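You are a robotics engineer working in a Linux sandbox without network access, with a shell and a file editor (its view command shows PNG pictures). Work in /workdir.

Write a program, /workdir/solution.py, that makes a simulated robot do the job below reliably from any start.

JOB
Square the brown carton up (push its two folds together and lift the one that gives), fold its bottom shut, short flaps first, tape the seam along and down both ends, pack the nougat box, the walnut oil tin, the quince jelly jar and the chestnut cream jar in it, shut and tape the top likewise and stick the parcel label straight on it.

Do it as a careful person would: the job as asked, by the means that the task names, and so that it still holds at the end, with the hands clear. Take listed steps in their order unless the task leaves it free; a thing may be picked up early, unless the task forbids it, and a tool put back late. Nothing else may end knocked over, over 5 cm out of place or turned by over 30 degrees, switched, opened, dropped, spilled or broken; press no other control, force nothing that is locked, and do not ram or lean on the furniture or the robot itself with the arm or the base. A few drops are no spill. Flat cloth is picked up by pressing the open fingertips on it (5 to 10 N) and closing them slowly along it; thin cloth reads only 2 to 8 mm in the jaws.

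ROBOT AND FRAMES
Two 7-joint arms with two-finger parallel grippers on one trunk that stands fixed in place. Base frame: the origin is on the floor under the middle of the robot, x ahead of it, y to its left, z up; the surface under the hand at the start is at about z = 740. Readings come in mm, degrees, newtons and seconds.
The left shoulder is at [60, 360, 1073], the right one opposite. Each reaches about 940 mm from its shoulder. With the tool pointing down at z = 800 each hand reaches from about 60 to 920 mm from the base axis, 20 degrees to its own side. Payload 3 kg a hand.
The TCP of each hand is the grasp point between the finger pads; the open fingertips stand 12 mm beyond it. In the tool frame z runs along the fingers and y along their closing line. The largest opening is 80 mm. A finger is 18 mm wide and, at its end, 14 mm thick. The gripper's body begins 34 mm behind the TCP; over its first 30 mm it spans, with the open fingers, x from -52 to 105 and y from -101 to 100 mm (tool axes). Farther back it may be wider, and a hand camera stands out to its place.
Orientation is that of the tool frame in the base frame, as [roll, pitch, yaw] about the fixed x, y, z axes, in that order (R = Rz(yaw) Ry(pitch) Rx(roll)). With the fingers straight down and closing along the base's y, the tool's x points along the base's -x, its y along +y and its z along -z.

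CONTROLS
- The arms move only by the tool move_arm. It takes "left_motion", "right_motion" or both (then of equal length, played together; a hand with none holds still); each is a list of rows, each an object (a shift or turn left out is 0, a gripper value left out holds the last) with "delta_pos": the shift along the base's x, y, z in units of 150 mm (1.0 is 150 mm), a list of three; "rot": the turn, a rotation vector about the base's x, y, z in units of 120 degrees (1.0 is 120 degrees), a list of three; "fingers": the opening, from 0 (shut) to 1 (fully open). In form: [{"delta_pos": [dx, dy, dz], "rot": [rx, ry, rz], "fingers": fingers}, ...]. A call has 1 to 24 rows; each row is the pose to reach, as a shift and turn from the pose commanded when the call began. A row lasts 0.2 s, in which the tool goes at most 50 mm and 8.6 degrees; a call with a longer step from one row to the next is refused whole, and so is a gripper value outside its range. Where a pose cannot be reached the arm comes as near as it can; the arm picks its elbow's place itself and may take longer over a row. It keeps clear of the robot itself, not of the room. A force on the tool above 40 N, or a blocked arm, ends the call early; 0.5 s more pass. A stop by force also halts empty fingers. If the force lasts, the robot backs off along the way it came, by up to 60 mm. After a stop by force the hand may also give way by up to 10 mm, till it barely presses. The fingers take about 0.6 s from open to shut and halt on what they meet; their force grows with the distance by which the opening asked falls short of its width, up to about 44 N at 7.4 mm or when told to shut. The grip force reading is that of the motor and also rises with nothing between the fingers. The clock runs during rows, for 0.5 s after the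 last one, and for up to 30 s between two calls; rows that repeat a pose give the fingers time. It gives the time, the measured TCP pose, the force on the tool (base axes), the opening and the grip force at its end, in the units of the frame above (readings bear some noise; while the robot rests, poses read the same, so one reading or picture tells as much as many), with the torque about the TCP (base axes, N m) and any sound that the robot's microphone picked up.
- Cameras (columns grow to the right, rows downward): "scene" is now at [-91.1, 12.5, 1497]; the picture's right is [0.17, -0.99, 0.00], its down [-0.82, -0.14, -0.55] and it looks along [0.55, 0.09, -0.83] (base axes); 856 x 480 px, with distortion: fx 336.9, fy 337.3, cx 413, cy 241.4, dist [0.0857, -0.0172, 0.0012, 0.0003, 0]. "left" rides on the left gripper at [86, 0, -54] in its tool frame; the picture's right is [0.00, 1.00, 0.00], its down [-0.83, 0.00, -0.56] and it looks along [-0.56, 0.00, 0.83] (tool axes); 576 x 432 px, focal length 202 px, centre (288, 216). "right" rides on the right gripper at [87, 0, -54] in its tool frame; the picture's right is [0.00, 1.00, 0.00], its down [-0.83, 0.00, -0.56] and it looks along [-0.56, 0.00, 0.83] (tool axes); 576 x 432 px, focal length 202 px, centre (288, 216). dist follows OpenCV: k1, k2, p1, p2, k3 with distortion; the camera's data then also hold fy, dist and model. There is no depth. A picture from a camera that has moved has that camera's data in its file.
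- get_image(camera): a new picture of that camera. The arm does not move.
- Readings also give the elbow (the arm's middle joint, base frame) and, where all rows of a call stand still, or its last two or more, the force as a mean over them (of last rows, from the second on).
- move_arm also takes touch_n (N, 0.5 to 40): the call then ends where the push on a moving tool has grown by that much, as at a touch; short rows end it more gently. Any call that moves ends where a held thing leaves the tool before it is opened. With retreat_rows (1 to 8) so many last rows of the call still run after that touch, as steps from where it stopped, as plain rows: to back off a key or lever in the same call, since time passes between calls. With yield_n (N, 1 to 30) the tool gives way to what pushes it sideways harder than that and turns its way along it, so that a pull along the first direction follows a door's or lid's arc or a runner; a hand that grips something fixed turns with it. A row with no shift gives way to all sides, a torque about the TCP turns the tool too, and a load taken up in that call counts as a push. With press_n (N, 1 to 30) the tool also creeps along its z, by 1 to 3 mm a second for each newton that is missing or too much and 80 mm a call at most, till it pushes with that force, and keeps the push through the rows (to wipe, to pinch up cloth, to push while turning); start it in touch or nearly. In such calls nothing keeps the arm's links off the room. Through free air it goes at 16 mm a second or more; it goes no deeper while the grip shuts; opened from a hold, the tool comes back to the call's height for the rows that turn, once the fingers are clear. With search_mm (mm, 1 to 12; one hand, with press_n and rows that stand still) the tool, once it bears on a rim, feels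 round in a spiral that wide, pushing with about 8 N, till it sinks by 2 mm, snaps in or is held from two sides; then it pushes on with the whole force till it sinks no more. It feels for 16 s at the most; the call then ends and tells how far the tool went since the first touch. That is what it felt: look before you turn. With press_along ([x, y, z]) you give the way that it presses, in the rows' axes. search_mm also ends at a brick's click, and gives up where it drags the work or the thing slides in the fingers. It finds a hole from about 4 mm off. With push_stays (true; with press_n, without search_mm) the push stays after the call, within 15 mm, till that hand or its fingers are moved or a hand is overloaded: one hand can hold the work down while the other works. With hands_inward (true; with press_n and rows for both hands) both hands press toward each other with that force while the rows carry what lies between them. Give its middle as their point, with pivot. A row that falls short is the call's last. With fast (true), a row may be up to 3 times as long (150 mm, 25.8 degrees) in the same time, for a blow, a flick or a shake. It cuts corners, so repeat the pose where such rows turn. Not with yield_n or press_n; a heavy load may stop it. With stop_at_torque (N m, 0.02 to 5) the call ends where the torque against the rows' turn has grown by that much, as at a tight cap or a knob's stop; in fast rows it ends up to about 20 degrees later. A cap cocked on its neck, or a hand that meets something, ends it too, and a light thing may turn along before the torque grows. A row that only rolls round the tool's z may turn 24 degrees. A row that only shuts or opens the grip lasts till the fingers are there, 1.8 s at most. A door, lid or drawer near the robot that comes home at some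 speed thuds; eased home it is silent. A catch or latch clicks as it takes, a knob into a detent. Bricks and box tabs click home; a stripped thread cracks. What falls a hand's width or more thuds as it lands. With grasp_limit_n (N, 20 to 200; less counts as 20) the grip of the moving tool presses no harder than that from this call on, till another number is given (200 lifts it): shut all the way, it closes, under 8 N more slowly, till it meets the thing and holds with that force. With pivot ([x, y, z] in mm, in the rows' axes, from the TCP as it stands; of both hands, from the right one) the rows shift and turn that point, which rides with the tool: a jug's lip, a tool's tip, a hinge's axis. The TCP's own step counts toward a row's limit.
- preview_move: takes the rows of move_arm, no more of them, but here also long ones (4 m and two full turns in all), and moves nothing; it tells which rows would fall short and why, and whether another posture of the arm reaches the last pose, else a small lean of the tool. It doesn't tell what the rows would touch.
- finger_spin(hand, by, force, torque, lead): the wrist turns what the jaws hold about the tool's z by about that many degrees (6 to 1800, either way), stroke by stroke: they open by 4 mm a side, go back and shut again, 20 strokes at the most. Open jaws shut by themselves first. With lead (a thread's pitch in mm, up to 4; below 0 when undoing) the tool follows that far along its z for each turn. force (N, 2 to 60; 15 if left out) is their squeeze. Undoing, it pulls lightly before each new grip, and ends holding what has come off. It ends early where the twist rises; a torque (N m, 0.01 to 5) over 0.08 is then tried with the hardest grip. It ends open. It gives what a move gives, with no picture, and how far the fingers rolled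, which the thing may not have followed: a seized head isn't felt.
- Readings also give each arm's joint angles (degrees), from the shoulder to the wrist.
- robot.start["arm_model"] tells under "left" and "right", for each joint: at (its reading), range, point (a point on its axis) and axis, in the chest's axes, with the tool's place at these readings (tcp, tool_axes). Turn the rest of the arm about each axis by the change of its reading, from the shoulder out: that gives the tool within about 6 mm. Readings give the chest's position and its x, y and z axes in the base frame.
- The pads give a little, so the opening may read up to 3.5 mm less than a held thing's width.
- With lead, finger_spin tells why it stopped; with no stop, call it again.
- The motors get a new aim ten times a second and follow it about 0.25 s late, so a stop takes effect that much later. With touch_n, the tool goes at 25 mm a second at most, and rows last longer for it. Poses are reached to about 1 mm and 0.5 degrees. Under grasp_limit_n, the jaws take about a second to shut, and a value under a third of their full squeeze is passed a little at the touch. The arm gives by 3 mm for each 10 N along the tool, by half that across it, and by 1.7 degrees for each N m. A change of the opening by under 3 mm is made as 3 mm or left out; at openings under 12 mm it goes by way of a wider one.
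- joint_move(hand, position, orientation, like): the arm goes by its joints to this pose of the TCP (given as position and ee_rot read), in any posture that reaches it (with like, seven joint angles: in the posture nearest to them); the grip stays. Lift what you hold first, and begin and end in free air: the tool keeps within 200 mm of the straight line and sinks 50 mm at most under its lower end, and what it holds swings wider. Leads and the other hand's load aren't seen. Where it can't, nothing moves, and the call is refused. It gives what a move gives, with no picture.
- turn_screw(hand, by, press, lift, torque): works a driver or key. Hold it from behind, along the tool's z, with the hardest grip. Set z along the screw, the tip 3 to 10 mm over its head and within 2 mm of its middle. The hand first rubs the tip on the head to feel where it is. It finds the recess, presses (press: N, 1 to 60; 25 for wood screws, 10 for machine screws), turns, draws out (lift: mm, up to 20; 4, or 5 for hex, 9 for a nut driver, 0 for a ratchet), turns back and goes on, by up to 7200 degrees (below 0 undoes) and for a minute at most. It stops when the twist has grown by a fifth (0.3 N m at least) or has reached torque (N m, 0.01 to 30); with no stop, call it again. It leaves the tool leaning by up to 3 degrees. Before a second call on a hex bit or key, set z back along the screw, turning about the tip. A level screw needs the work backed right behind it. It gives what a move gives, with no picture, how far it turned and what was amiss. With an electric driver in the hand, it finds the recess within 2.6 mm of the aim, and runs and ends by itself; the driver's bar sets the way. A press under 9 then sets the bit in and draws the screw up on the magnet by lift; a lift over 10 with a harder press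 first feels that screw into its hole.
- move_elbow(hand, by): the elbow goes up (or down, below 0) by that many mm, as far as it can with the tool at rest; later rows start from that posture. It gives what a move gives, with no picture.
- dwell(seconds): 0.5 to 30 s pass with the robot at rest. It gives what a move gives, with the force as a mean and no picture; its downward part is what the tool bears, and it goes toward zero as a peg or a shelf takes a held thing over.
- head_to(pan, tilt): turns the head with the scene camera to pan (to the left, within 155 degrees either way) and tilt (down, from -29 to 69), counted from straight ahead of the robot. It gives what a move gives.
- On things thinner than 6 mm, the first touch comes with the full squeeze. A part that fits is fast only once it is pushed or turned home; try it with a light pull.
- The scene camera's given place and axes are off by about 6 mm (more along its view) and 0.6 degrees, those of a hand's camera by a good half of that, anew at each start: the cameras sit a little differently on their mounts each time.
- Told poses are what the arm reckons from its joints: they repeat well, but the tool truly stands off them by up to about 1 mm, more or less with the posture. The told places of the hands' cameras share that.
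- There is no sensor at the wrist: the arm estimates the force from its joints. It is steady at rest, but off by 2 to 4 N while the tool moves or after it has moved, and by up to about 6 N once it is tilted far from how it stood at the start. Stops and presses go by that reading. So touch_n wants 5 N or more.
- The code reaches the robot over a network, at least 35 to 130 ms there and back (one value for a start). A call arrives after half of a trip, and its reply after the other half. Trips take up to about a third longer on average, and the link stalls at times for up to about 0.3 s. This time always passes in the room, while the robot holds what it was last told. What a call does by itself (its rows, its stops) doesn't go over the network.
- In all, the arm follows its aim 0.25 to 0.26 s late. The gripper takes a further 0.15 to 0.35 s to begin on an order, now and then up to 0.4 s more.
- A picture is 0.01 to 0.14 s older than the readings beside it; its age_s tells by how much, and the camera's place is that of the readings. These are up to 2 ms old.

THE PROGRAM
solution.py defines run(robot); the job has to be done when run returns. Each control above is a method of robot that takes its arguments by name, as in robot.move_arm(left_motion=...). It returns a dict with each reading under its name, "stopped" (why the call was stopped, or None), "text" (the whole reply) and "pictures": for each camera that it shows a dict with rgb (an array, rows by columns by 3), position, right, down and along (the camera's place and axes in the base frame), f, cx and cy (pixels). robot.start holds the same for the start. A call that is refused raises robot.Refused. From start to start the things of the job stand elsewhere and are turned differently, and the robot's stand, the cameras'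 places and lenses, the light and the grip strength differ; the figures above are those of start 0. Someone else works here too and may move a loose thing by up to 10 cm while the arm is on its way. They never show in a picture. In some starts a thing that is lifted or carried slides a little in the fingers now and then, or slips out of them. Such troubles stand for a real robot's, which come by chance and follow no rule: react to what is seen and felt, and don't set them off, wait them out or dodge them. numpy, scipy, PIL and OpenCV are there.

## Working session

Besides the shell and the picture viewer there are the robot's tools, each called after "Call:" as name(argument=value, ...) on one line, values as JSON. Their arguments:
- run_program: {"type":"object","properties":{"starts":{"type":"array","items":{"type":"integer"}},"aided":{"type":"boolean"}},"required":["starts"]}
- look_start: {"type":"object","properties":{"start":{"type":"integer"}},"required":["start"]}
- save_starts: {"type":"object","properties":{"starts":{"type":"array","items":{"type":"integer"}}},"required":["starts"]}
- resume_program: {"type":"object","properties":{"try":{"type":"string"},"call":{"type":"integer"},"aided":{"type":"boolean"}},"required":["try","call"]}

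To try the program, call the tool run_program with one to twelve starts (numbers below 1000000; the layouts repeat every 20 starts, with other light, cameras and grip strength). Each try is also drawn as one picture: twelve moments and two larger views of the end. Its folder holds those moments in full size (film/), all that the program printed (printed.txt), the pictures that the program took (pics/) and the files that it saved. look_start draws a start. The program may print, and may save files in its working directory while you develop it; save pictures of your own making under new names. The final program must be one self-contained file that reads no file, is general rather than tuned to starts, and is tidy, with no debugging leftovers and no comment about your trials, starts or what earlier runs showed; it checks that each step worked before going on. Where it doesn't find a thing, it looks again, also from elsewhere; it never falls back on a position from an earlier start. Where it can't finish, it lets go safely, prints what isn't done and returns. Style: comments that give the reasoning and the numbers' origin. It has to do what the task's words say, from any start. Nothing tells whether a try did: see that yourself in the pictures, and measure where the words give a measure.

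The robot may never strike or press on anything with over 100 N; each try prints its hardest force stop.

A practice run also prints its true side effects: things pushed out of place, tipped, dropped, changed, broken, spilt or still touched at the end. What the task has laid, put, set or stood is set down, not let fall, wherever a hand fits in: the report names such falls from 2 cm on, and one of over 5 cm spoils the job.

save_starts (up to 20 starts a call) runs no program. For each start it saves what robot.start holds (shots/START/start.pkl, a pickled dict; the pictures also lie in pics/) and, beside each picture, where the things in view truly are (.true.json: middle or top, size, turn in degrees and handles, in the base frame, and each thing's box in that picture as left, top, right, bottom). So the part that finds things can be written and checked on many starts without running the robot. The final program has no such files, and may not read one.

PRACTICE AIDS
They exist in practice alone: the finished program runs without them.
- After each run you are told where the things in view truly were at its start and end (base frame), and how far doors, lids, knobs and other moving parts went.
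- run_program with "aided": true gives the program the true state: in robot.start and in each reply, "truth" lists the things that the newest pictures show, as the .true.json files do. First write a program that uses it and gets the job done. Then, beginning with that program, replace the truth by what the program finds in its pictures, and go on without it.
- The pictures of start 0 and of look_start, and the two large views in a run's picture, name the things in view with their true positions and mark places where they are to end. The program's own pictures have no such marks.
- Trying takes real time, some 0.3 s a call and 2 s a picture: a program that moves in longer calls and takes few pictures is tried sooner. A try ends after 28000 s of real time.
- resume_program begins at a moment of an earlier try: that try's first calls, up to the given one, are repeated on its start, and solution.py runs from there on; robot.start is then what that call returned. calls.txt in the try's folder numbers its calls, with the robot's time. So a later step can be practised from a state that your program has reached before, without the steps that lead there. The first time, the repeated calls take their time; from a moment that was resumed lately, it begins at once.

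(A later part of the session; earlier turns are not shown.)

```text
start 86: the program ran to its end; ended at 1876 s after 901 calls; force stops 0; side effects: none; picture: runs/109_start86/film.png
truly, at the start (base frame, mm): brown carton middle [485.0, -125.0, 742.0], turned -90.0 degrees; nougat box middle [549.0, 222.0, 757.0], turned -14.0 degrees; brown carton inside top [440.0, -125.0, 818.0], turned -90.0 degrees; walnut oil tin middle [487.0, 105.0, 773.0], turned -118.0 degrees; quince jelly jar middle [373.0, 29.0, 771.0], turned -16.0 degrees; chestnut cream jar middle [436.0, 193.0, 771.0], turned 61.0 degrees; parcel label middle [593.0, 110.0, 815.0], turned -90.0 degrees; brown carton back top flap middle [574.0, -275.0, 751.0], turned to 0.0 degrees (shut 90.0, open 0.0); brown carton back wall middle [485.0, -275.0, 751.0], turned to 178.0 degrees (shut 90.0, open 0.0); brown carton front top flap middle [574.0, -125.0, 742.0], turned to 0.0 degrees (shut 90.0, open 0.0); brown carton left top flap middle [570.0, -90.0, 748.0], turned to 0.0 degrees (shut 90.0, open 0.0); brown carton left wall middle [485.0, -90.0, 748.0], turned to 2.0 degrees (shut 90.0, open 0.0); label feeder middle [631.0, 110.0, 777.0], turned -90.0 degrees; brown carton back bottom flap middle [396.0, -275.0, 751.0], turned to 0.0 degrees (shut 90.0, open 0.0); brown carton front bottom flap middle [396.0, -125.0, 742.0], turned to 0.0 degrees (shut 90.0, open 0.0); brown carton left bottom flap middle [400.0, -90.0, 748.0], turned to 0.0 degrees (shut 90.0, open 0.0)
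truly, at the end (base frame, mm): brown carton middle [426.0, -252.0, 866.0], turned -89.0 degrees; nougat box middle [549.0, 222.0, 757.0], turned -14.0 degrees; walnut oil tin middle [487.0, 105.0, 773.0], turned -118.0 degrees; quince jelly jar middle [373.0, 29.0, 771.0], turned -16.0 degrees; chestnut cream jar middle [436.0, 193.0, 771.0], turned 61.0 degrees; parcel label middle [593.0, 110.0, 815.0], turned -90.0 degrees; brown carton right bottom flap middle [504.0, -371.0, 951.0], turned to -0.0 degrees (shut 90.0, open 0.0); brown carton right wall middle [505.0, -371.0, 866.0], turned to 83.2 degrees (shut 90.0, open 0.0); brown carton front bottom flap middle [426.0, -252.0, 955.0], turned to 0.0 degrees (shut 90.0, open 0.0); brown carton back bottom flap middle [579.0, -266.0, 955.0], turned to -0.2 degrees (shut 90.0, open 0.0)
truly, parts that move: brown carton back top flap turns from 90 (shut) to 0 (open) degrees: 0 at the start, 0 to 0 on the way, -0 at the end; brown carton back wall turns from 90 (shut) to 0 (open) degrees: 178 at the start, 47.8 to 178 on the way, 96.8 at the end; brown carton front top flap turns from 90 (shut) to 0 (open) degrees: 0 at the start, 0 to 0.3 on the way, 0.3 at the end; brown carton left top flap turns from 90 (shut) to 0 (open) degrees: 0 at the start, 0 to 0 on the way, 0 at the end; brown carton left wall turns from 90 (shut) to 0 (open) degrees: 2 at the start, 2 to 132.2 on the way, 83.2 at the end; brown carton back bottom flap turns from 90 (shut) to 0 (open) degrees: 0 at the start, -0.4 to 0 on the way, -0.2 at the end; brown carton front bottom flap turns from 90 (shut) to 0 (open) degrees: 0 at the start, 0 to 0 on the way, 0 at the end; brown carton left bottom flap turns from 90 (shut) to 0 (open) degrees: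 0 at the start, 0 to 0 on the way, 0 at the end
While working with the tape gun: stopped in row 10 (right hand): the arm was blocked (forearm on something outside); the commanded pose is now the measured one

start 87: the program ran to its end; ended at 1051 s after 542 calls; force stops 0; side effects: pc twine was pushed out of place; picture: runs/109_start87/film.png
truly, at the start (base frame, mm): nougat box middle [330.0, 257.0, 757.0], turned 119.0 degrees; brown carton inside top [381.0, -130.0, 818.0], turned -64.0 degrees; walnut oil tin middle [427.0, 104.0, 773.0], turned -80.0 degrees; quince jelly jar middle [328.0, 80.0, 771.0], turned 30.0 degrees; chestnut cream jar middle [431.0, 268.0, 771.0], turned 85.0 degrees; parcel label middle [550.0, 133.0, 815.0], turned -82.0 degrees; label feeder middle [587.0, 139.0, 777.0], turned -82.0 degrees; brown carton back wall middle [487.0, -245.0, 751.0], turned to 178.0 degrees (shut 90.0, open 0.0); brown carton back top flap middle [567.0, -207.0, 751.0], turned to 0.0 degrees (shut 90.0, open 0.0); brown carton back bottom flap middle [407.0, -284.0, 751.0], turned to 0.0 degrees (shut 90.0, open 0.0); brown carton front top flap middle [501.0, -72.0, 742.0], turned to 0.0 degrees (shut 90.0, open 0.0); brown carton left wall middle [406.0, -79.0, 748.0], turned to 2.0 degrees (shut 90.0, open 0.0); brown carton left top flap middle [483.0, -42.0, 748.0], turned to 0.0 degrees (shut 90.0, open 0.0); brown carton front bottom flap middle [341.0, -149.0, 742.0], turned to 0.0 degrees (shut 90.0, open 0.0); brown carton left bottom flap middle [330.0, -116.0, 748.0], turned to 0.0 degrees (shut 90.0, open 0.0); leaflet middle [792.0, -160.0, 873.0], turned -83.0 degrees
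truly, at the end (base frame, mm): brown carton middle [414.0, -262.0, 866.0], turned -88.0 degrees; nougat box middle [330.0, 257.0, 757.0], turned 119.0 degrees; brown carton inside top [491.0, -260.0, 911.0], turned -88.0 degrees; walnut oil tin middle [427.0, 104.0, 773.0], turned -80.0 degrees; quince jelly jar middle [328.0, 80.0, 771.0], turned 30.0 degrees; chestnut cream jar middle [431.0, 268.0, 771.0], turned 85.0 degrees; parcel label middle [550.0, 133.0, 815.0], turned -82.0 degrees; brown carton right bottom flap middle [494.0, -372.0, 951.0], turned to -0.0 degrees (shut 90.0, open 0.0); brown carton right wall middle [494.0, -372.0, 866.0], turned to 89.7 degrees (shut 90.0, open 0.0); brown carton front bottom flap middle [414.0, -262.0, 955.0], turned to 0.0 degrees (shut 90.0, open 0.0); red tape gun middle [698.0, -675.0, 799.0], turned 179.0 degrees; brown carton back bottom flap middle [568.0, -258.0, 955.0], turned to 0.0 degrees (shut 90.0, open 0.0); brown carton right top flap middle [494.0, -372.0, 782.0], turned to -0.0 degrees (shut 90.0, open 0.0)
truly, parts that move: brown carton back wall turns from 90 (shut) to 0 (open) degrees: 178 at the start, 48.3 to 178 on the way, 90.3 at the end; brown carton back top flap turns from 90 (shut) to 0 (open) degrees: 0 at the start, 0 to 0 on the way, 0 at the end; brown carton back bottom flap turns from 90 (shut) to 0 (open) degrees: 0 at the start, 0 to 0 on the way, 0 at the end; brown carton front top flap turns from 90 (shut) to 0 (open) degrees: 0 at the start, 0 to 0.2 on the way, 0.2 at the end; brown carton left wall turns from 90 (shut) to 0 (open) degrees: 2 at the start, 2 to 131.7 on the way, 89.7 at the end; brown carton left top flap turns from 90 (shut) to 0 (open) degrees: 0 at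 the start, 0 to 0 on the way, 0 at the end; brown carton front bottom flap turns from 90 (shut) to 0 (open) degrees: 0 at the start, 0 to 0 on the way, 0 at the end; brown carton left bottom flap turns from 90 (shut) to 0 (open) degrees: 0 at the start, 0 to 0 on the way, 0 at the end
While working with the tape gun: the tape gun is not as it seemed
While working with the tape gun: the tape gun is not as it seemed
While working with the tape gun: the tape gun is not as it seemed
While working with the tape gun: the tape gun is not as it seemed
While working with the tape gun: the tape gun is not as it seemed
While working with the tape gun: the tape gun is not as it seemed
While working with the tape gun: the tape gun is not as it seemed
While working with the tape gun: the tape gun is not as it seemed
While working with the tape gun: the tape gun is not as it seemed
While working with the tape gun: the tape gun is not as it seemed
While working with the tape gun: the tape gun is not as it seemed

start 88: the program ran to its end; ended at 1545 s after 712 calls; force stops 0; side effects: none; picture: runs/109_start88/film.png
truly, at the start (base frame, mm): brown carton middle [558.0, -106.0, 742.0], turned -74.0 degrees; nougat box middle [417.0, 208.0, 757.0], turned -9.0 degrees; brown carton inside top [515.0, -118.0, 818.0], turned -74.0 degrees; walnut oil tin middle [427.0, 12.0, 773.0], turned -22.0 degrees; quince jelly jar middle [473.0, 93.0, 771.0], turned 105.0 degrees; chestnut cream jar middle [363.0, 110.0, 771.0], turned 141.0 degrees; parcel label middle [587.0, 123.0, 815.0], turned -93.0 degrees; brown carton back bottom flap middle [513.0, -274.0, 751.0], turned to 0.0 degrees (shut 90.0, open 0.0); label feeder middle [625.0, 121.0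, 777.0], turned -93.0 degrees; brown carton back wall middle [598.0, -250.0, 751.0], turned to 178.0 degrees (shut 90.0, open 0.0); brown carton front bottom flap middle [472.0, -130.0, 742.0], turned to 0.0 degrees (shut 90.0, open 0.0); brown carton left bottom flap middle [466.0, -95.0, 748.0], turned to 0.0 degrees (shut 90.0, open 0.0); brown carton left wall middle [548.0, -72.0, 748.0], turned to 2.0 degrees (shut 90.0, open 0.0); brown carton back top flap middle [684.0, -226.0, 751.0], turned to 0.0 degrees (shut 90.0, open 0.0); brown carton front top flap middle [643.0, -82.0, 742.0], turned to 0.0 degrees (shut 90.0, open 0.0); brown carton left top flap middle [630.0, -49.0, 748.0], turned to 0.0 degrees (shut 90.0, open 0.0)
truly, at the end (base frame, mm): brown carton middle [424.0, -259.0, 866.0], turned -89.0 degrees; nougat box middle [417.0, 208.0, 757.0], turned -9.0 degrees; brown carton inside top [501.0, -258.0, 911.0], turned -89.0 degrees; walnut oil tin middle [525.0, 252.0, 773.0], turned -21.0 degrees; quince jelly jar middle [435.0, 292.0, 771.0], turned 105.0 degrees; chestnut cream jar middle [363.0, 110.0, 771.0], turned 141.0 degrees; parcel label middle [587.0, 123.0, 815.0], turned -93.0 degrees; brown carton right bottom flap middle [503.0, -371.0, 951.0], turned to -0.0 degrees (shut 90.0, open 0.0); brown carton right wall middle [503.0, -371.0, 866.0], turned to 89.3 degrees (shut 90.0, open 0.0); brown carton front bottom flap middle [424.0, -259.0, 955.0], turned to 0.0 degrees (shut 90.0, open 0.0); brown carton right top flap middle [503.0, -371.0, 782.0], turned to -0.0 degrees (shut 90.0, open 0.0); brown carton back bottom flap middle [578.0, -258.0, 955.0], turned to 0.0 degrees (shut 90.0, open 0.0)
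truly, parts that move: brown carton back bottom flap turns from 90 (shut) to 0 (open) degrees: 0 at the start, 0 to 0 on the way, 0 at the end; brown carton back wall turns from 90 (shut) to 0 (open) degrees: 178 at the start, 48.1 to 178 on the way, 90.7 at the end; brown carton front bottom flap turns from 90 (shut) to 0 (open) degrees: 0 at the start, 0 to 0 on the way, 0 at the end; brown carton left bottom flap turns from 90 (shut) to 0 (open) degrees: 0 at the start, 0 to 0 on the way, 0 at the end; brown carton left wall turns from 90 (shut) to 0 (open) degrees: 2 at the start, 2 to 131.9 on the way, 89.3 at the end; brown carton back top flap turns from 90 (shut) to 0 (open) degrees: 0 at the start, 0 to 0 on the way, 0 at the end; brown carton front top flap turns from 90 (shut) to 0 (open) degrees: 0 at the start, 0 to 0.1 on the way, 0.1 at the end; brown carton left top flap turns from 90 (shut) to 0 (open) degrees: 0 at the start, 0 to 0 on the way, 0 at the end
While working with the tape gun: the tape gun is not as it seemed
While working with the tape gun: the tape gun is not as it seemed
While working with the tape gun: the tape gun is not as it seemed
While working with the tape gun: the tape gun is not as it seemed
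While working with the tape gun: the tape gun is not as it seemed
While working with the tape gun: the tape gun is not as it seemed
While working with the tape gun: the tape gun is not as it seemed
While working with the tape gun: the tape gun is not as it seemed
While working with the tape gun: the tape gun is not as it seemed
While working with the tape gun: the tape gun is not as it seemed
While working with the tape gun: the tape gun is not as it seemed
While working with the tape gun: the tape gun is not as it seemed

start 89: the program ran to its end; ended at 1395 s after 790 calls; force stops 1, the hardest at 40 N; side effects: none; picture: runs/109_start89/film.png
truly, at the start (base frame, mm): brown carton middle [535.0, -125.0, 742.0], turned -90.0 degrees; nougat box middle [557.0, 164.0, 757.0], turned 108.0 degrees; brown carton inside top [490.0, -125.0, 818.0], turned -90.0 degrees; walnut oil tin middle [568.0, 49.0, 773.0], turned 64.0 degrees; quince jelly jar middle [472.0, 117.0, 771.0], turned 51.0 degrees; chestnut cream jar middle [472.0, 238.0, 771.0], turned -177.0 degrees; parcel label middle [643.0, 110.0, 815.0], turned -90.0 degrees; brown carton back top flap middle [624.0, -275.0, 751.0], turned to 0.0 degrees (shut 90.0, open 0.0); brown carton back wall middle [535.0, -275.0, 751.0], turned to 178.0 degrees (shut 90.0, open 0.0); brown carton front top flap middle [624.0, -125.0, 742.0], turned to 0.0 degrees (shut 90.0, open 0.0); brown carton left top flap middle [620.0, -90.0, 748.0], turned to 0.0 degrees (shut 90.0, open 0.0); brown carton left wall middle [535.0, -90.0, 748.0], turned to 2.0 degrees (shut 90.0, open 0.0); brown carton back bottom flap middle [446.0, -275.0, 751.0], turned to 0.0 degrees (shut 90.0,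 open 0.0); label feeder middle [681.0, 110.0, 777.0], turned -90.0 degrees; brown carton front bottom flap middle [446.0, -125.0, 742.0], turned to 0.0 degrees (shut 90.0, open 0.0); brown carton left bottom flap middle [450.0, -90.0, 748.0], turned to 0.0 degrees (shut 90.0, open 0.0)
truly, at the end (base frame, mm): brown carton middle [427.0, -229.0, 866.0], turned -87.0 degrees; nougat box middle [557.0, 164.0, 757.0], turned 108.0 degrees; walnut oil tin middle [568.0, 49.0, 773.0], turned 64.0 degrees; quince jelly jar middle [472.0, 117.0, 771.0], turned 51.0 degrees; chestnut cream jar middle [472.0, 238.0, 771.0], turned -177.0 degrees; parcel label middle [643.0, 110.0, 815.0], turned -90.0 degrees; brown carton right bottom flap middle [509.0, -344.0, 951.0], turned to -0.1 degrees (shut 90.0, open 0.0); brown carton right wall middle [509.0, -344.0, 866.0], turned to 84.1 degrees (shut 90.0, open 0.0); red tape gun middle [648.0, -423.0, 769.0], turned 175.0 degrees
truly, parts that move: brown carton back top flap turns from 90 (shut) to 0 (open) degrees: 0 at the start, 0 to 1.6 on the way, 1.6 at the end; brown carton back wall turns from 90 (shut) to 0 (open) degrees: 178 at the start, 47.9 to 178 on the way, 95.9 at the end; brown carton front top flap turns from 90 (shut) to 0 (open) degrees: 0 at the start, -0.7 to 0.2 on the way, -0.7 at the end; brown carton left top flap turns from 90 (shut) to 0 (open) degrees: 0 at the start, 0 to 0 on the way, 0 at the end; brown carton left wall turns from 90 (shut) to 0 (open) degrees: 2 at the start, 2 to 132.1 on the way, 84.1 at the end; brown carton back bottom flap turns from 90 (shut) to 0 (open) degrees: 0 at the start, 0 to 0 on the way, 0 at the end; brown carton front bottom flap turns from 90 (shut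) to 0 (open) degrees: 0 at the start, 0 to 0 on the way, 0 at the end; brown carton left bottom flap turns from 90 (shut) to 0 (open) degrees: 0 at the start, 0 to 0 on the way, 0 at the end
While working with the tape gun: stopped in row 10 (right hand): the arm was blocked (forearm on something outside); the commanded pose is now the measured one

start 90: the program ran to its end; ended at 1346 s after 685 calls; force stops 0; side effects: none; picture: runs/109_start90/film.png
truly, at the start (base frame, mm): brown carton middle [440.0, -174.0, 742.0], turned -81.0 degrees; nougat box middle [280.0, 222.0, 757.0], turned -166.0 degrees; brown carton inside top [396.0, -181.0, 818.0], turned -81.0 degrees; walnut oil tin middle [450.0, -11.0, 773.0], turned -171.0 degrees; quince jelly jar middle [378.0, 68.0, 771.0], turned 121.0 degrees; chestnut cream jar middle [289.0, 86.0, 771.0], turned 14.0 degrees; parcel label middle [536.0, 139.0, 815.0], turned -101.0 degrees; label feeder middle [573.0, 132.0, 777.0], turned -101.0 degrees; brown carton back top flap middle [551.0, -308.0, 751.0], turned to 0.0 degrees (shut 90.0, open 0.0); brown carton back wall middle [464.0, -322.0, 751.0], turned to 178.0 degrees (shut 90.0, open 0.0); brown carton front top flap middle [528.0, -160.0, 742.0], turned to 0.0 degrees (shut 90.0, open 0.0); brown carton left top flap middle [519.0, -126.0, 748.0], turned to 0.0 degrees (shut 90.0, open 0.0); leaflet middle [808.0, -124.0, 873.0], turned -93.0 degrees; brown carton left wall middle [435.0, -139.0, 748.0], turned to 2.0 degrees (shut 90.0, open 0.0); brown carton back bottom flap middle [376.0, -336.0, 751.0], turned to 0.0 degrees (shut 90.0, open 0.0); brown carton front bottom flap middle [353.0, -188.0, 742.0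], turned to 0.0 degrees (shut 90.0, open 0.0)
truly, at the end (base frame, mm): brown carton middle [414.0, -264.0, 866.0], turned -89.0 degrees; nougat box middle [280.0, 222.0, 757.0], turned -166.0 degrees; brown carton inside top [491.0, -263.0, 911.0], turned -89.0 degrees; walnut oil tin middle [289.0, -12.0, 773.0], turned -170.0 degrees; quince jelly jar middle [378.0, 68.0, 771.0], turned 121.0 degrees; chestnut cream jar middle [289.0, 86.0, 771.0], turned 14.0 degrees; parcel label middle [536.0, 139.0, 815.0], turned -101.0 degrees; brown carton right bottom flap middle [493.0, -373.0, 951.0], turned to -0.0 degrees (shut 90.0, open 0.0); brown carton right wall middle [494.0, -373.0, 866.0], turned to 91.3 degrees (shut 90.0, open 0.0); brown carton front bottom flap middle [414.0, -264.0, 955.0], turned to 0.0 degrees (shut 90.0, open 0.0); red tape gun middle [681.0, -719.0, 799.0], turned 176.0 degrees; brown carton right top flap middle [493.0, -373.0, 782.0], turned to -0.0 degrees (shut 90.0, open 0.0); brown carton back bottom flap middle [568.0, -257.0, 955.0], turned to 0.0 degrees (shut 90.0, open 0.0)
truly, parts that move: brown carton back top flap turns from 90 (shut) to 0 (open) degrees: 0 at the start, 0 to 0 on the way, 0 at the end; brown carton back wall turns from 90 (shut) to 0 (open) degrees: 178 at the start, 47.6 to 178 on the way, 88.7 at the end; brown carton front top flap turns from 90 (shut) to 0 (open) degrees: 0 at the start, 0 to 0.4 on the way, 0.4 at the end; brown carton left top flap turns from 90 (shut) to 0 (open) degrees: 0 at the start, 0 to 0 on the way, 0 at the end; brown carton left wall turns from 90 (shut) to 0 (open) degrees: 2 at the start, 2 to 132.4 on the way, 91.3 at the end; brown carton back bottom flap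 turns from 90 (shut) to 0 (open) degrees: 0 at the start, 0 to 0 on the way, 0 at the end; brown carton front bottom flap turns from 90 (shut) to 0 (open) degrees: 0 at the start, 0 to 0 on the way, 0 at the end; brown carton right bottom flap turns from 90 (shut) to 0 (open) degrees: -0 at the start, -0 to -0 on the way, -0 at the end
While working with the tape gun: the tape gun is not as it seemed
While working with the tape gun: the tape gun is not as it seemed
While working with the tape gun: the tape gun is not as it seemed
While working with the tape gun: the tape gun is not as it seemed
While working with the tape gun: the tape gun is not as it seemed
While working with the tape gun: the tape gun is not as it seemed
While working with the tape gun: the tape gun is not as it seemed
While working with the tape gun: the tape gun is not as it seemed
While working with the tape gun: the tape gun is not as it seemed
While working with the tape gun: the tape gun is not as it seemed
While working with the tape gun: the tape gun is not as it seemed
While working with the tape gun: the tape gun is not as it seemed

start 99: the program ran to its end; ended at 1428 s after 749 calls; force stops 0; side effects: none; picture: runs/109_start99/film.png
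truly, at the start (base frame, mm): brown carton middle [682.0, -180.0, 742.0], turned -85.0 degrees; nougat box middle [628.0, 192.0, 757.0], turned -124.0 degrees; brown carton inside top [638.0, -184.0, 818.0], turned -85.0 degrees; walnut oil tin middle [710.0, -11.0, 773.0], turned 135.0 degrees; quince jelly jar middle [561.0, 6.0, 771.0], turned -175.0 degrees; chestnut cream jar middle [623.0, 78.0, 771.0], turned 85.0 degrees; parcel label middle [737.0, 149.0, 815.0], turned -97.0 degrees; brown carton front bottom flap middle [594.0, -188.0, 742.0], turned to 0.0 degrees (shut 90.0, open 0.0); brown carton back bottom flap middle [607.0, -337.0, 751.0], turned to 0.0 degrees (shut 90.0, open 0.0); brown carton left bottom flap middle [594.0, -152.0, 748.0], turned to 0.0 degrees (shut 90.0, open 0.0); brown carton right bottom flap middle [614.0, -372.0, 744.0], turned to -0.0 degrees (shut 90.0, open 0.0); brown carton back wall middle [696.0, -329.0, 751.0], turned to 178.0 degrees (shut 90.0, open 0.0); brown carton left wall middle [679.0, -145.0, 748.0], turned to 2.0 degrees (shut 90.0, open 0.0); label feeder middle [774.0, 144.0, 777.0], turned -97.0 degrees; brown carton left top flap middle [764.0, -137.0, 748.0], turned to 0.0 degrees (shut 90.0, open 0.0); brown carton front top flap middle [771.0, -172.0, 742.0], turned to 0.0 degrees (shut 90.0, open 0.0)
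truly, at the end (base frame, mm): brown carton middle [524.0, -223.0, 866.0], turned -89.0 degrees; nougat box middle [628.0, 192.0, 757.0], turned -124.0 degrees; walnut oil tin middle [671.0, 289.0, 773.0], turned 136.0 degrees; quince jelly jar middle [562.0, 267.0, 771.0], turned -175.0 degrees; chestnut cream jar middle [605.0, 358.0, 771.0], turned 85.0 degrees; parcel label middle [737.0, 149.0, 815.0], turned -97.0 degrees; brown carton right bottom flap middle [602.0, -333.0, 951.0], turned to -0.0 degrees (shut 90.0, open 0.0); brown carton right wall middle [602.0, -333.0, 866.0], turned to 91.2 degrees (shut 90.0, open 0.0)
truly, parts that move: brown carton front bottom flap turns from 90 (shut) to 0 (open) degrees: 0 at the start, 0 to 0 on the way, 0 at the end; brown carton back bottom flap turns from 90 (shut) to 0 (open) degrees: 0 at the start, 0 to 0 on the way, 0 at the end; brown carton left bottom flap turns from 90 (shut) to 0 (open) degrees: 0 at the start, 0 to 0 on the way, 0 at the end; brown carton right bottom flap turns from 90 (shut) to 0 (open) degrees: -0 at the start, -0 to -0 on the way, -0 at the end; brown carton back wall turns from 90 (shut) to 0 (open) degrees: 178 at the start, 48.3 to 178 on the way, 88.8 at the end; brown carton left wall turns from 90 (shut) to 0 (open) degrees: 2 at the start, 2 to 131.7 on the way, 91.2 at the end; brown carton left top flap turns from 90 (shut) to 0 (open) degrees: 0 at the start, 0 to 0 on the way, 0 at the end; brown carton front top flap turns from 90 (shut) to 0 (open) degrees: 0 at the start, 0 to 0.4 on the way, 0.4 at the end
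While working with the tape gun: the tape gun is not as it seemed
While working with the tape gun: the tape gun is not as it seemed
While working with the tape gun: the tape gun is not as it seemed
While working with the tape gun: the tape gun is not as it seemed
While working with the tape gun: the tape gun is not as it seemed
While working with the tape gun: the tape gun is not as it seemed
While working with the tape gun: the tape gun is not as it seemed
While working with the tape gun: the tape gun is not as it seemed
While working with the tape gun: the tape gun is not as it seemed
While working with the tape gun: the tape gun is not as it seemed
While working with the tape gun: the tape gun is not as it seemed
While working with the tape gun: the tape gun is not as it seemed
```

```bash
cd /workdir; ls runs | tail -20; grep "^DROP\|^RECOVERED\|GAVE UP\|call cap" runs/109_*/log.txt | cut -c1-200 | head -100
```

```text
107_start76
107_start77
107_start78
107_start79
107_start80
107_start81
107_start82
108_start71
109_start72
109_start73
109_start75
109_start83
109_start84
109_start85
109_start86
109_start87
109_start88
109_start89
109_start90
109_start99
runs/109_start72/log.txt:DROP (7, 18, array([ 570., -628.,  916.])) -> [590.0, -616.0, 769.0] -178.0 0 #189
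runs/109_start72/log.txt:RECOVERED in 31 0
runs/109_start72/log.txt:DROP False -> [548.0, -614.0, 769.0] -170.0 0 #233
runs/109_start72/log.txt:RECOVERED in 31 0
runs/109_start72/log.txt:DROP (10, 18, array([ 596., -595.,  955.])) -> [678.0, -710.0, 789.0] 154.0 90 #279
runs/109_start72/log.txt:GAVE UP could not move the tape gun
runs/109_start73/log.txt:DROP (11, 18, array([ 618., -542.,  968.])) -> [645.0, -660.0, 767.0] -179.0 176 #242
runs/109_start73/log.txt:RECOVERED in 51 0
runs/109_start73/log.txt:DROP (13, 18, array([ 631., -520.,  994.])) -> [633.0, -673.0, 768.0] 149.0 174 #308
runs/109_start73/log.txt:RECOVERED in 51 0
runs/109_start73/log.txt:DROP (12, 18, array([ 625., -531.,  981.])) -> [636.0, -721.0, 767.0] 159.0 176 #374
runs/109_start73/log.txt:RECOVERED in 55 0
runs/109_start73/log.txt:DROP (9, 18, array([ 599., -564.,  942.])) -> [714.0, -606.0, 789.0] -177.0 90 #444
runs/109_start73/log.txt:RECOVERED in 43 0
runs/109_start73/log.txt:DROP (12, 18, array([ 625., -531.,  981.])) -> [671.0, -737.0, 768.0] 160.0 174 #502
runs/109_start73/log.txt:RECOVERED in 73 0
runs/109_start73/log.txt:DROP (11, 18, array([ 614., -543.,  968.])) -> [675.0, -743.0, 767.0] -159.0 175 #590
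runs/109_start73/log.txt:RECOVERED in 55 0
runs/109_start75/log.txt:DROP False -> [528.0, -649.0, 769.0] -168.0 0 #259
runs/109_start75/log.txt:RECOVERED in 31 0
runs/109_start75/log.txt:DROP False -> [613.0, -487.0, 769.0] -147.0 0 #303
runs/109_start75/log.txt:RECOVERED in 31 0
runs/109_start75/log.txt:DROP False -> [625.0, -495.0, 769.0] -155.0 0 #347
runs/109_start75/log.txt:RECOVERED in 31 0
runs/109_start75/log.txt:DROP (15, 18, array([ 635., -499., 1020.])) -> [658.0, -574.0, 767.0] 179.0 176 #393
runs/109_start75/log.txt:RECOVERED in 35 0
runs/109_start75/log.txt:DROP (10, 18, array([ 598., -555.,  955.])) -> [698.0, -627.0, 789.0] 177.0 90 #443
runs/109_start75/log.txt:RECOVERED in 46 0
runs/109_start75/log.txt:DROP (12, 18, array([ 615., -532.,  981.])) -> [662.0, -596.0, 789.0] 153.0 90 #504
runs/109_start75/log.txt:RECOVERED in 47 0
runs/109_start75/log.txt:DROP (10, 18, array([ 597., -554.,  955.])) -> [653.0, -609.0, 789.0] 173.0 90 #566
runs/109_start75/log.txt:RECOVERED in 152 0
runs/109_start83/log.txt:DROP (8, 18, array([ 597., -657.,  929.])) -> [646.0, -643.0, 769.0] -172.0 0 #190
runs/109_start83/log.txt:RECOVERED in 32 0
runs/109_start83/log.txt:DROP False -> [552.0, -698.0, 769.0] -167.0 0 #235
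runs/109_start83/log.txt:RECOVERED in 31 0
runs/109_start83/log.txt:DROP (11, 18, array([ 618., -624.,  968.])) -> [671.0, -871.0, 767.0] -160.0 176 #281
runs/109_start83/log.txt:RECOVERED in 67 0
runs/109_start83/log.txt:DROP (10, 18, array([ 606., -637.,  955.])) -> [705.0, -709.0, 789.0] -180.0 90 #363
runs/109_start83/log.txt:RECOVERED in 72 0
runs/109_start83/log.txt:DROP (6, 18, array([ 584., -679.,  903.])) -> [576.0, -663.0, 769.0] -160.0 0 #450
runs/109_start83/log.txt:RECOVERED in 32 0
runs/109_start83/log.txt:DROP (6, 18, array([ 584., -680.,  903.])) -> [598.0, -666.0, 769.0] -167.0 0 #497
runs/109_start83/log.txt:RECOVERED in 32 0
runs/109_start83/log.txt:DROP (6, 18, array([ 584., -679.,  903.])) -> [596.0, -666.0, 769.0] -165.0 0 #544
runs/109_start83/log.txt:RECOVERED in 31 0
runs/109_start83/log.txt:DROP (13, 18, array([ 631., -602.,  994.])) -> [720.0, -621.0, 789.0] 172.0 90 #590
runs/109_start83/log.txt:RECOVERED in 127 0
runs/109_start84/log.txt:DROP (8, 18, array([ 555., -625.,  929.])) -> [585.0, -607.0, 769.0] -168.0 0 #206
runs/109_start84/log.txt:RECOVERED in 31 0
runs/109_start84/log.txt:DROP (15, 18, array([ 620., -549., 1020.])) -> [576.0, -491.0, 767.0] 159.0 176 #252
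runs/109_start84/log.txt:GAVE UP could not move the tape gun
runs/109_start85/log.txt:DROP (9, 18, array([ 542., -744.,  942.])) -> [646.0, -771.0, 789.0] -175.0 90 #225
runs/109_start85/log.txt:RECOVERED in 228 0
runs/109_start85/log.txt:DROP (8, 18, array([ 533., -756.,  929.])) -> [563.0, -727.0, 769.0] -175.0 0 #468
runs/109_start85/log.txt:RECOVERED in 31 0
runs/109_start85/log.txt:DROP (7, 18, array([ 524., -767.,  916.])) -> [552.0, -754.0, 769.0] -171.0 0 #514
runs/109_start85/log.txt:RECOVERED in 31 0
runs/109_start85/log.txt:DROP (8, 18, array([ 534., -756.,  929.])) -> [562.0, -745.0, 769.0] -175.0 0 #560
runs/109_start85/log.txt:RECOVERED in 31 0
runs/109_start85/log.txt:DROP (15, 18, array([ 598., -678., 1020.])) -> [579.0, -697.0, 767.0] 153.0 176 #606
runs/109_start85/log.txt:RECOVERED in 36 0
runs/109_start86/log.txt:DROP (8, 18, array([ 575., -645.,  929.])) -> [619.0, -613.0, 769.0] -166.0 0 #208
runs/109_start86/log.txt:RECOVERED in 32 0
runs/109_start86/log.txt:DROP (7, 18, array([ 565., -657.,  916.])) -> [572.0, -633.0, 769.0] -165.0 0 #255
runs/109_start86/log.txt:RECOVERED in 31 0
runs/109_start86/log.txt:DROP (15, 18, array([ 640., -569., 1020.])) -> [717.0, -453.0, 769.0] 164.0 0 #301
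runs/109_start86/log.txt:GAVE UP could not move the tape gun
runs/109_start87/log.txt:DROP (12, 16, array([ 642., -569., 1002.])) -> [711.0, -624.0, 767.0] -171.0 175 #190
runs/109_start87/log.txt:RECOVERED in 70 0
runs/109_start87/log.txt:DROP (9, 16, array([ 635., -604.,  959.])) -> [687.0, -744.0, 781.0] -172.0 169 #275
runs/109_start87/log.txt:RECOVERED in 54 0
runs/109_start87/log.txt:DROP (7, 16, array([ 624., -627.,  929.])) -> [709.0, -659.0, 789.0] -167.0 90 #344
runs/109_start87/log.txt:GAVE UP could not move the tape gun
runs/109_start88/log.txt:DROP (15, 18, array([ 639., -558., 1020.])) -> [715.0, -526.0, 789.0] -170.0 90 #242
runs/109_start88/log.txt:GAVE UP could not move the tape gun
runs/109_start89/log.txt:DROP (15, 18, array([ 647., -558., 1020.])) -> [648.0, -422.0, 769.0] 174.0 0 #190
runs/109_start89/log.txt:GAVE UP could not move the tape gun
runs/109_start90/log.txt:DROP (10, 18, array([ 584., -614.,  955.])) -> [705.0, -563.0, 769.0] 124.0 0 #219
runs/109_start90/log.txt:RECOVERED in 31 0
runs/109_start90/log.txt:DROP (11, 18, array([ 592., -603.,  968.])) -> [681.0, -719.0, 799.0] 176.0 90 #265
runs/109_start90/log.txt:GAVE UP could not move the tape gun
runs/109_start99/log.txt:DROP (12, 16, array([ 742., -533., 1002.])) -> [873.0, -543.0, 789.0] 173.0 90 #280
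runs/109_start99/log.txt:GAVE UP could not move the tape gun
```

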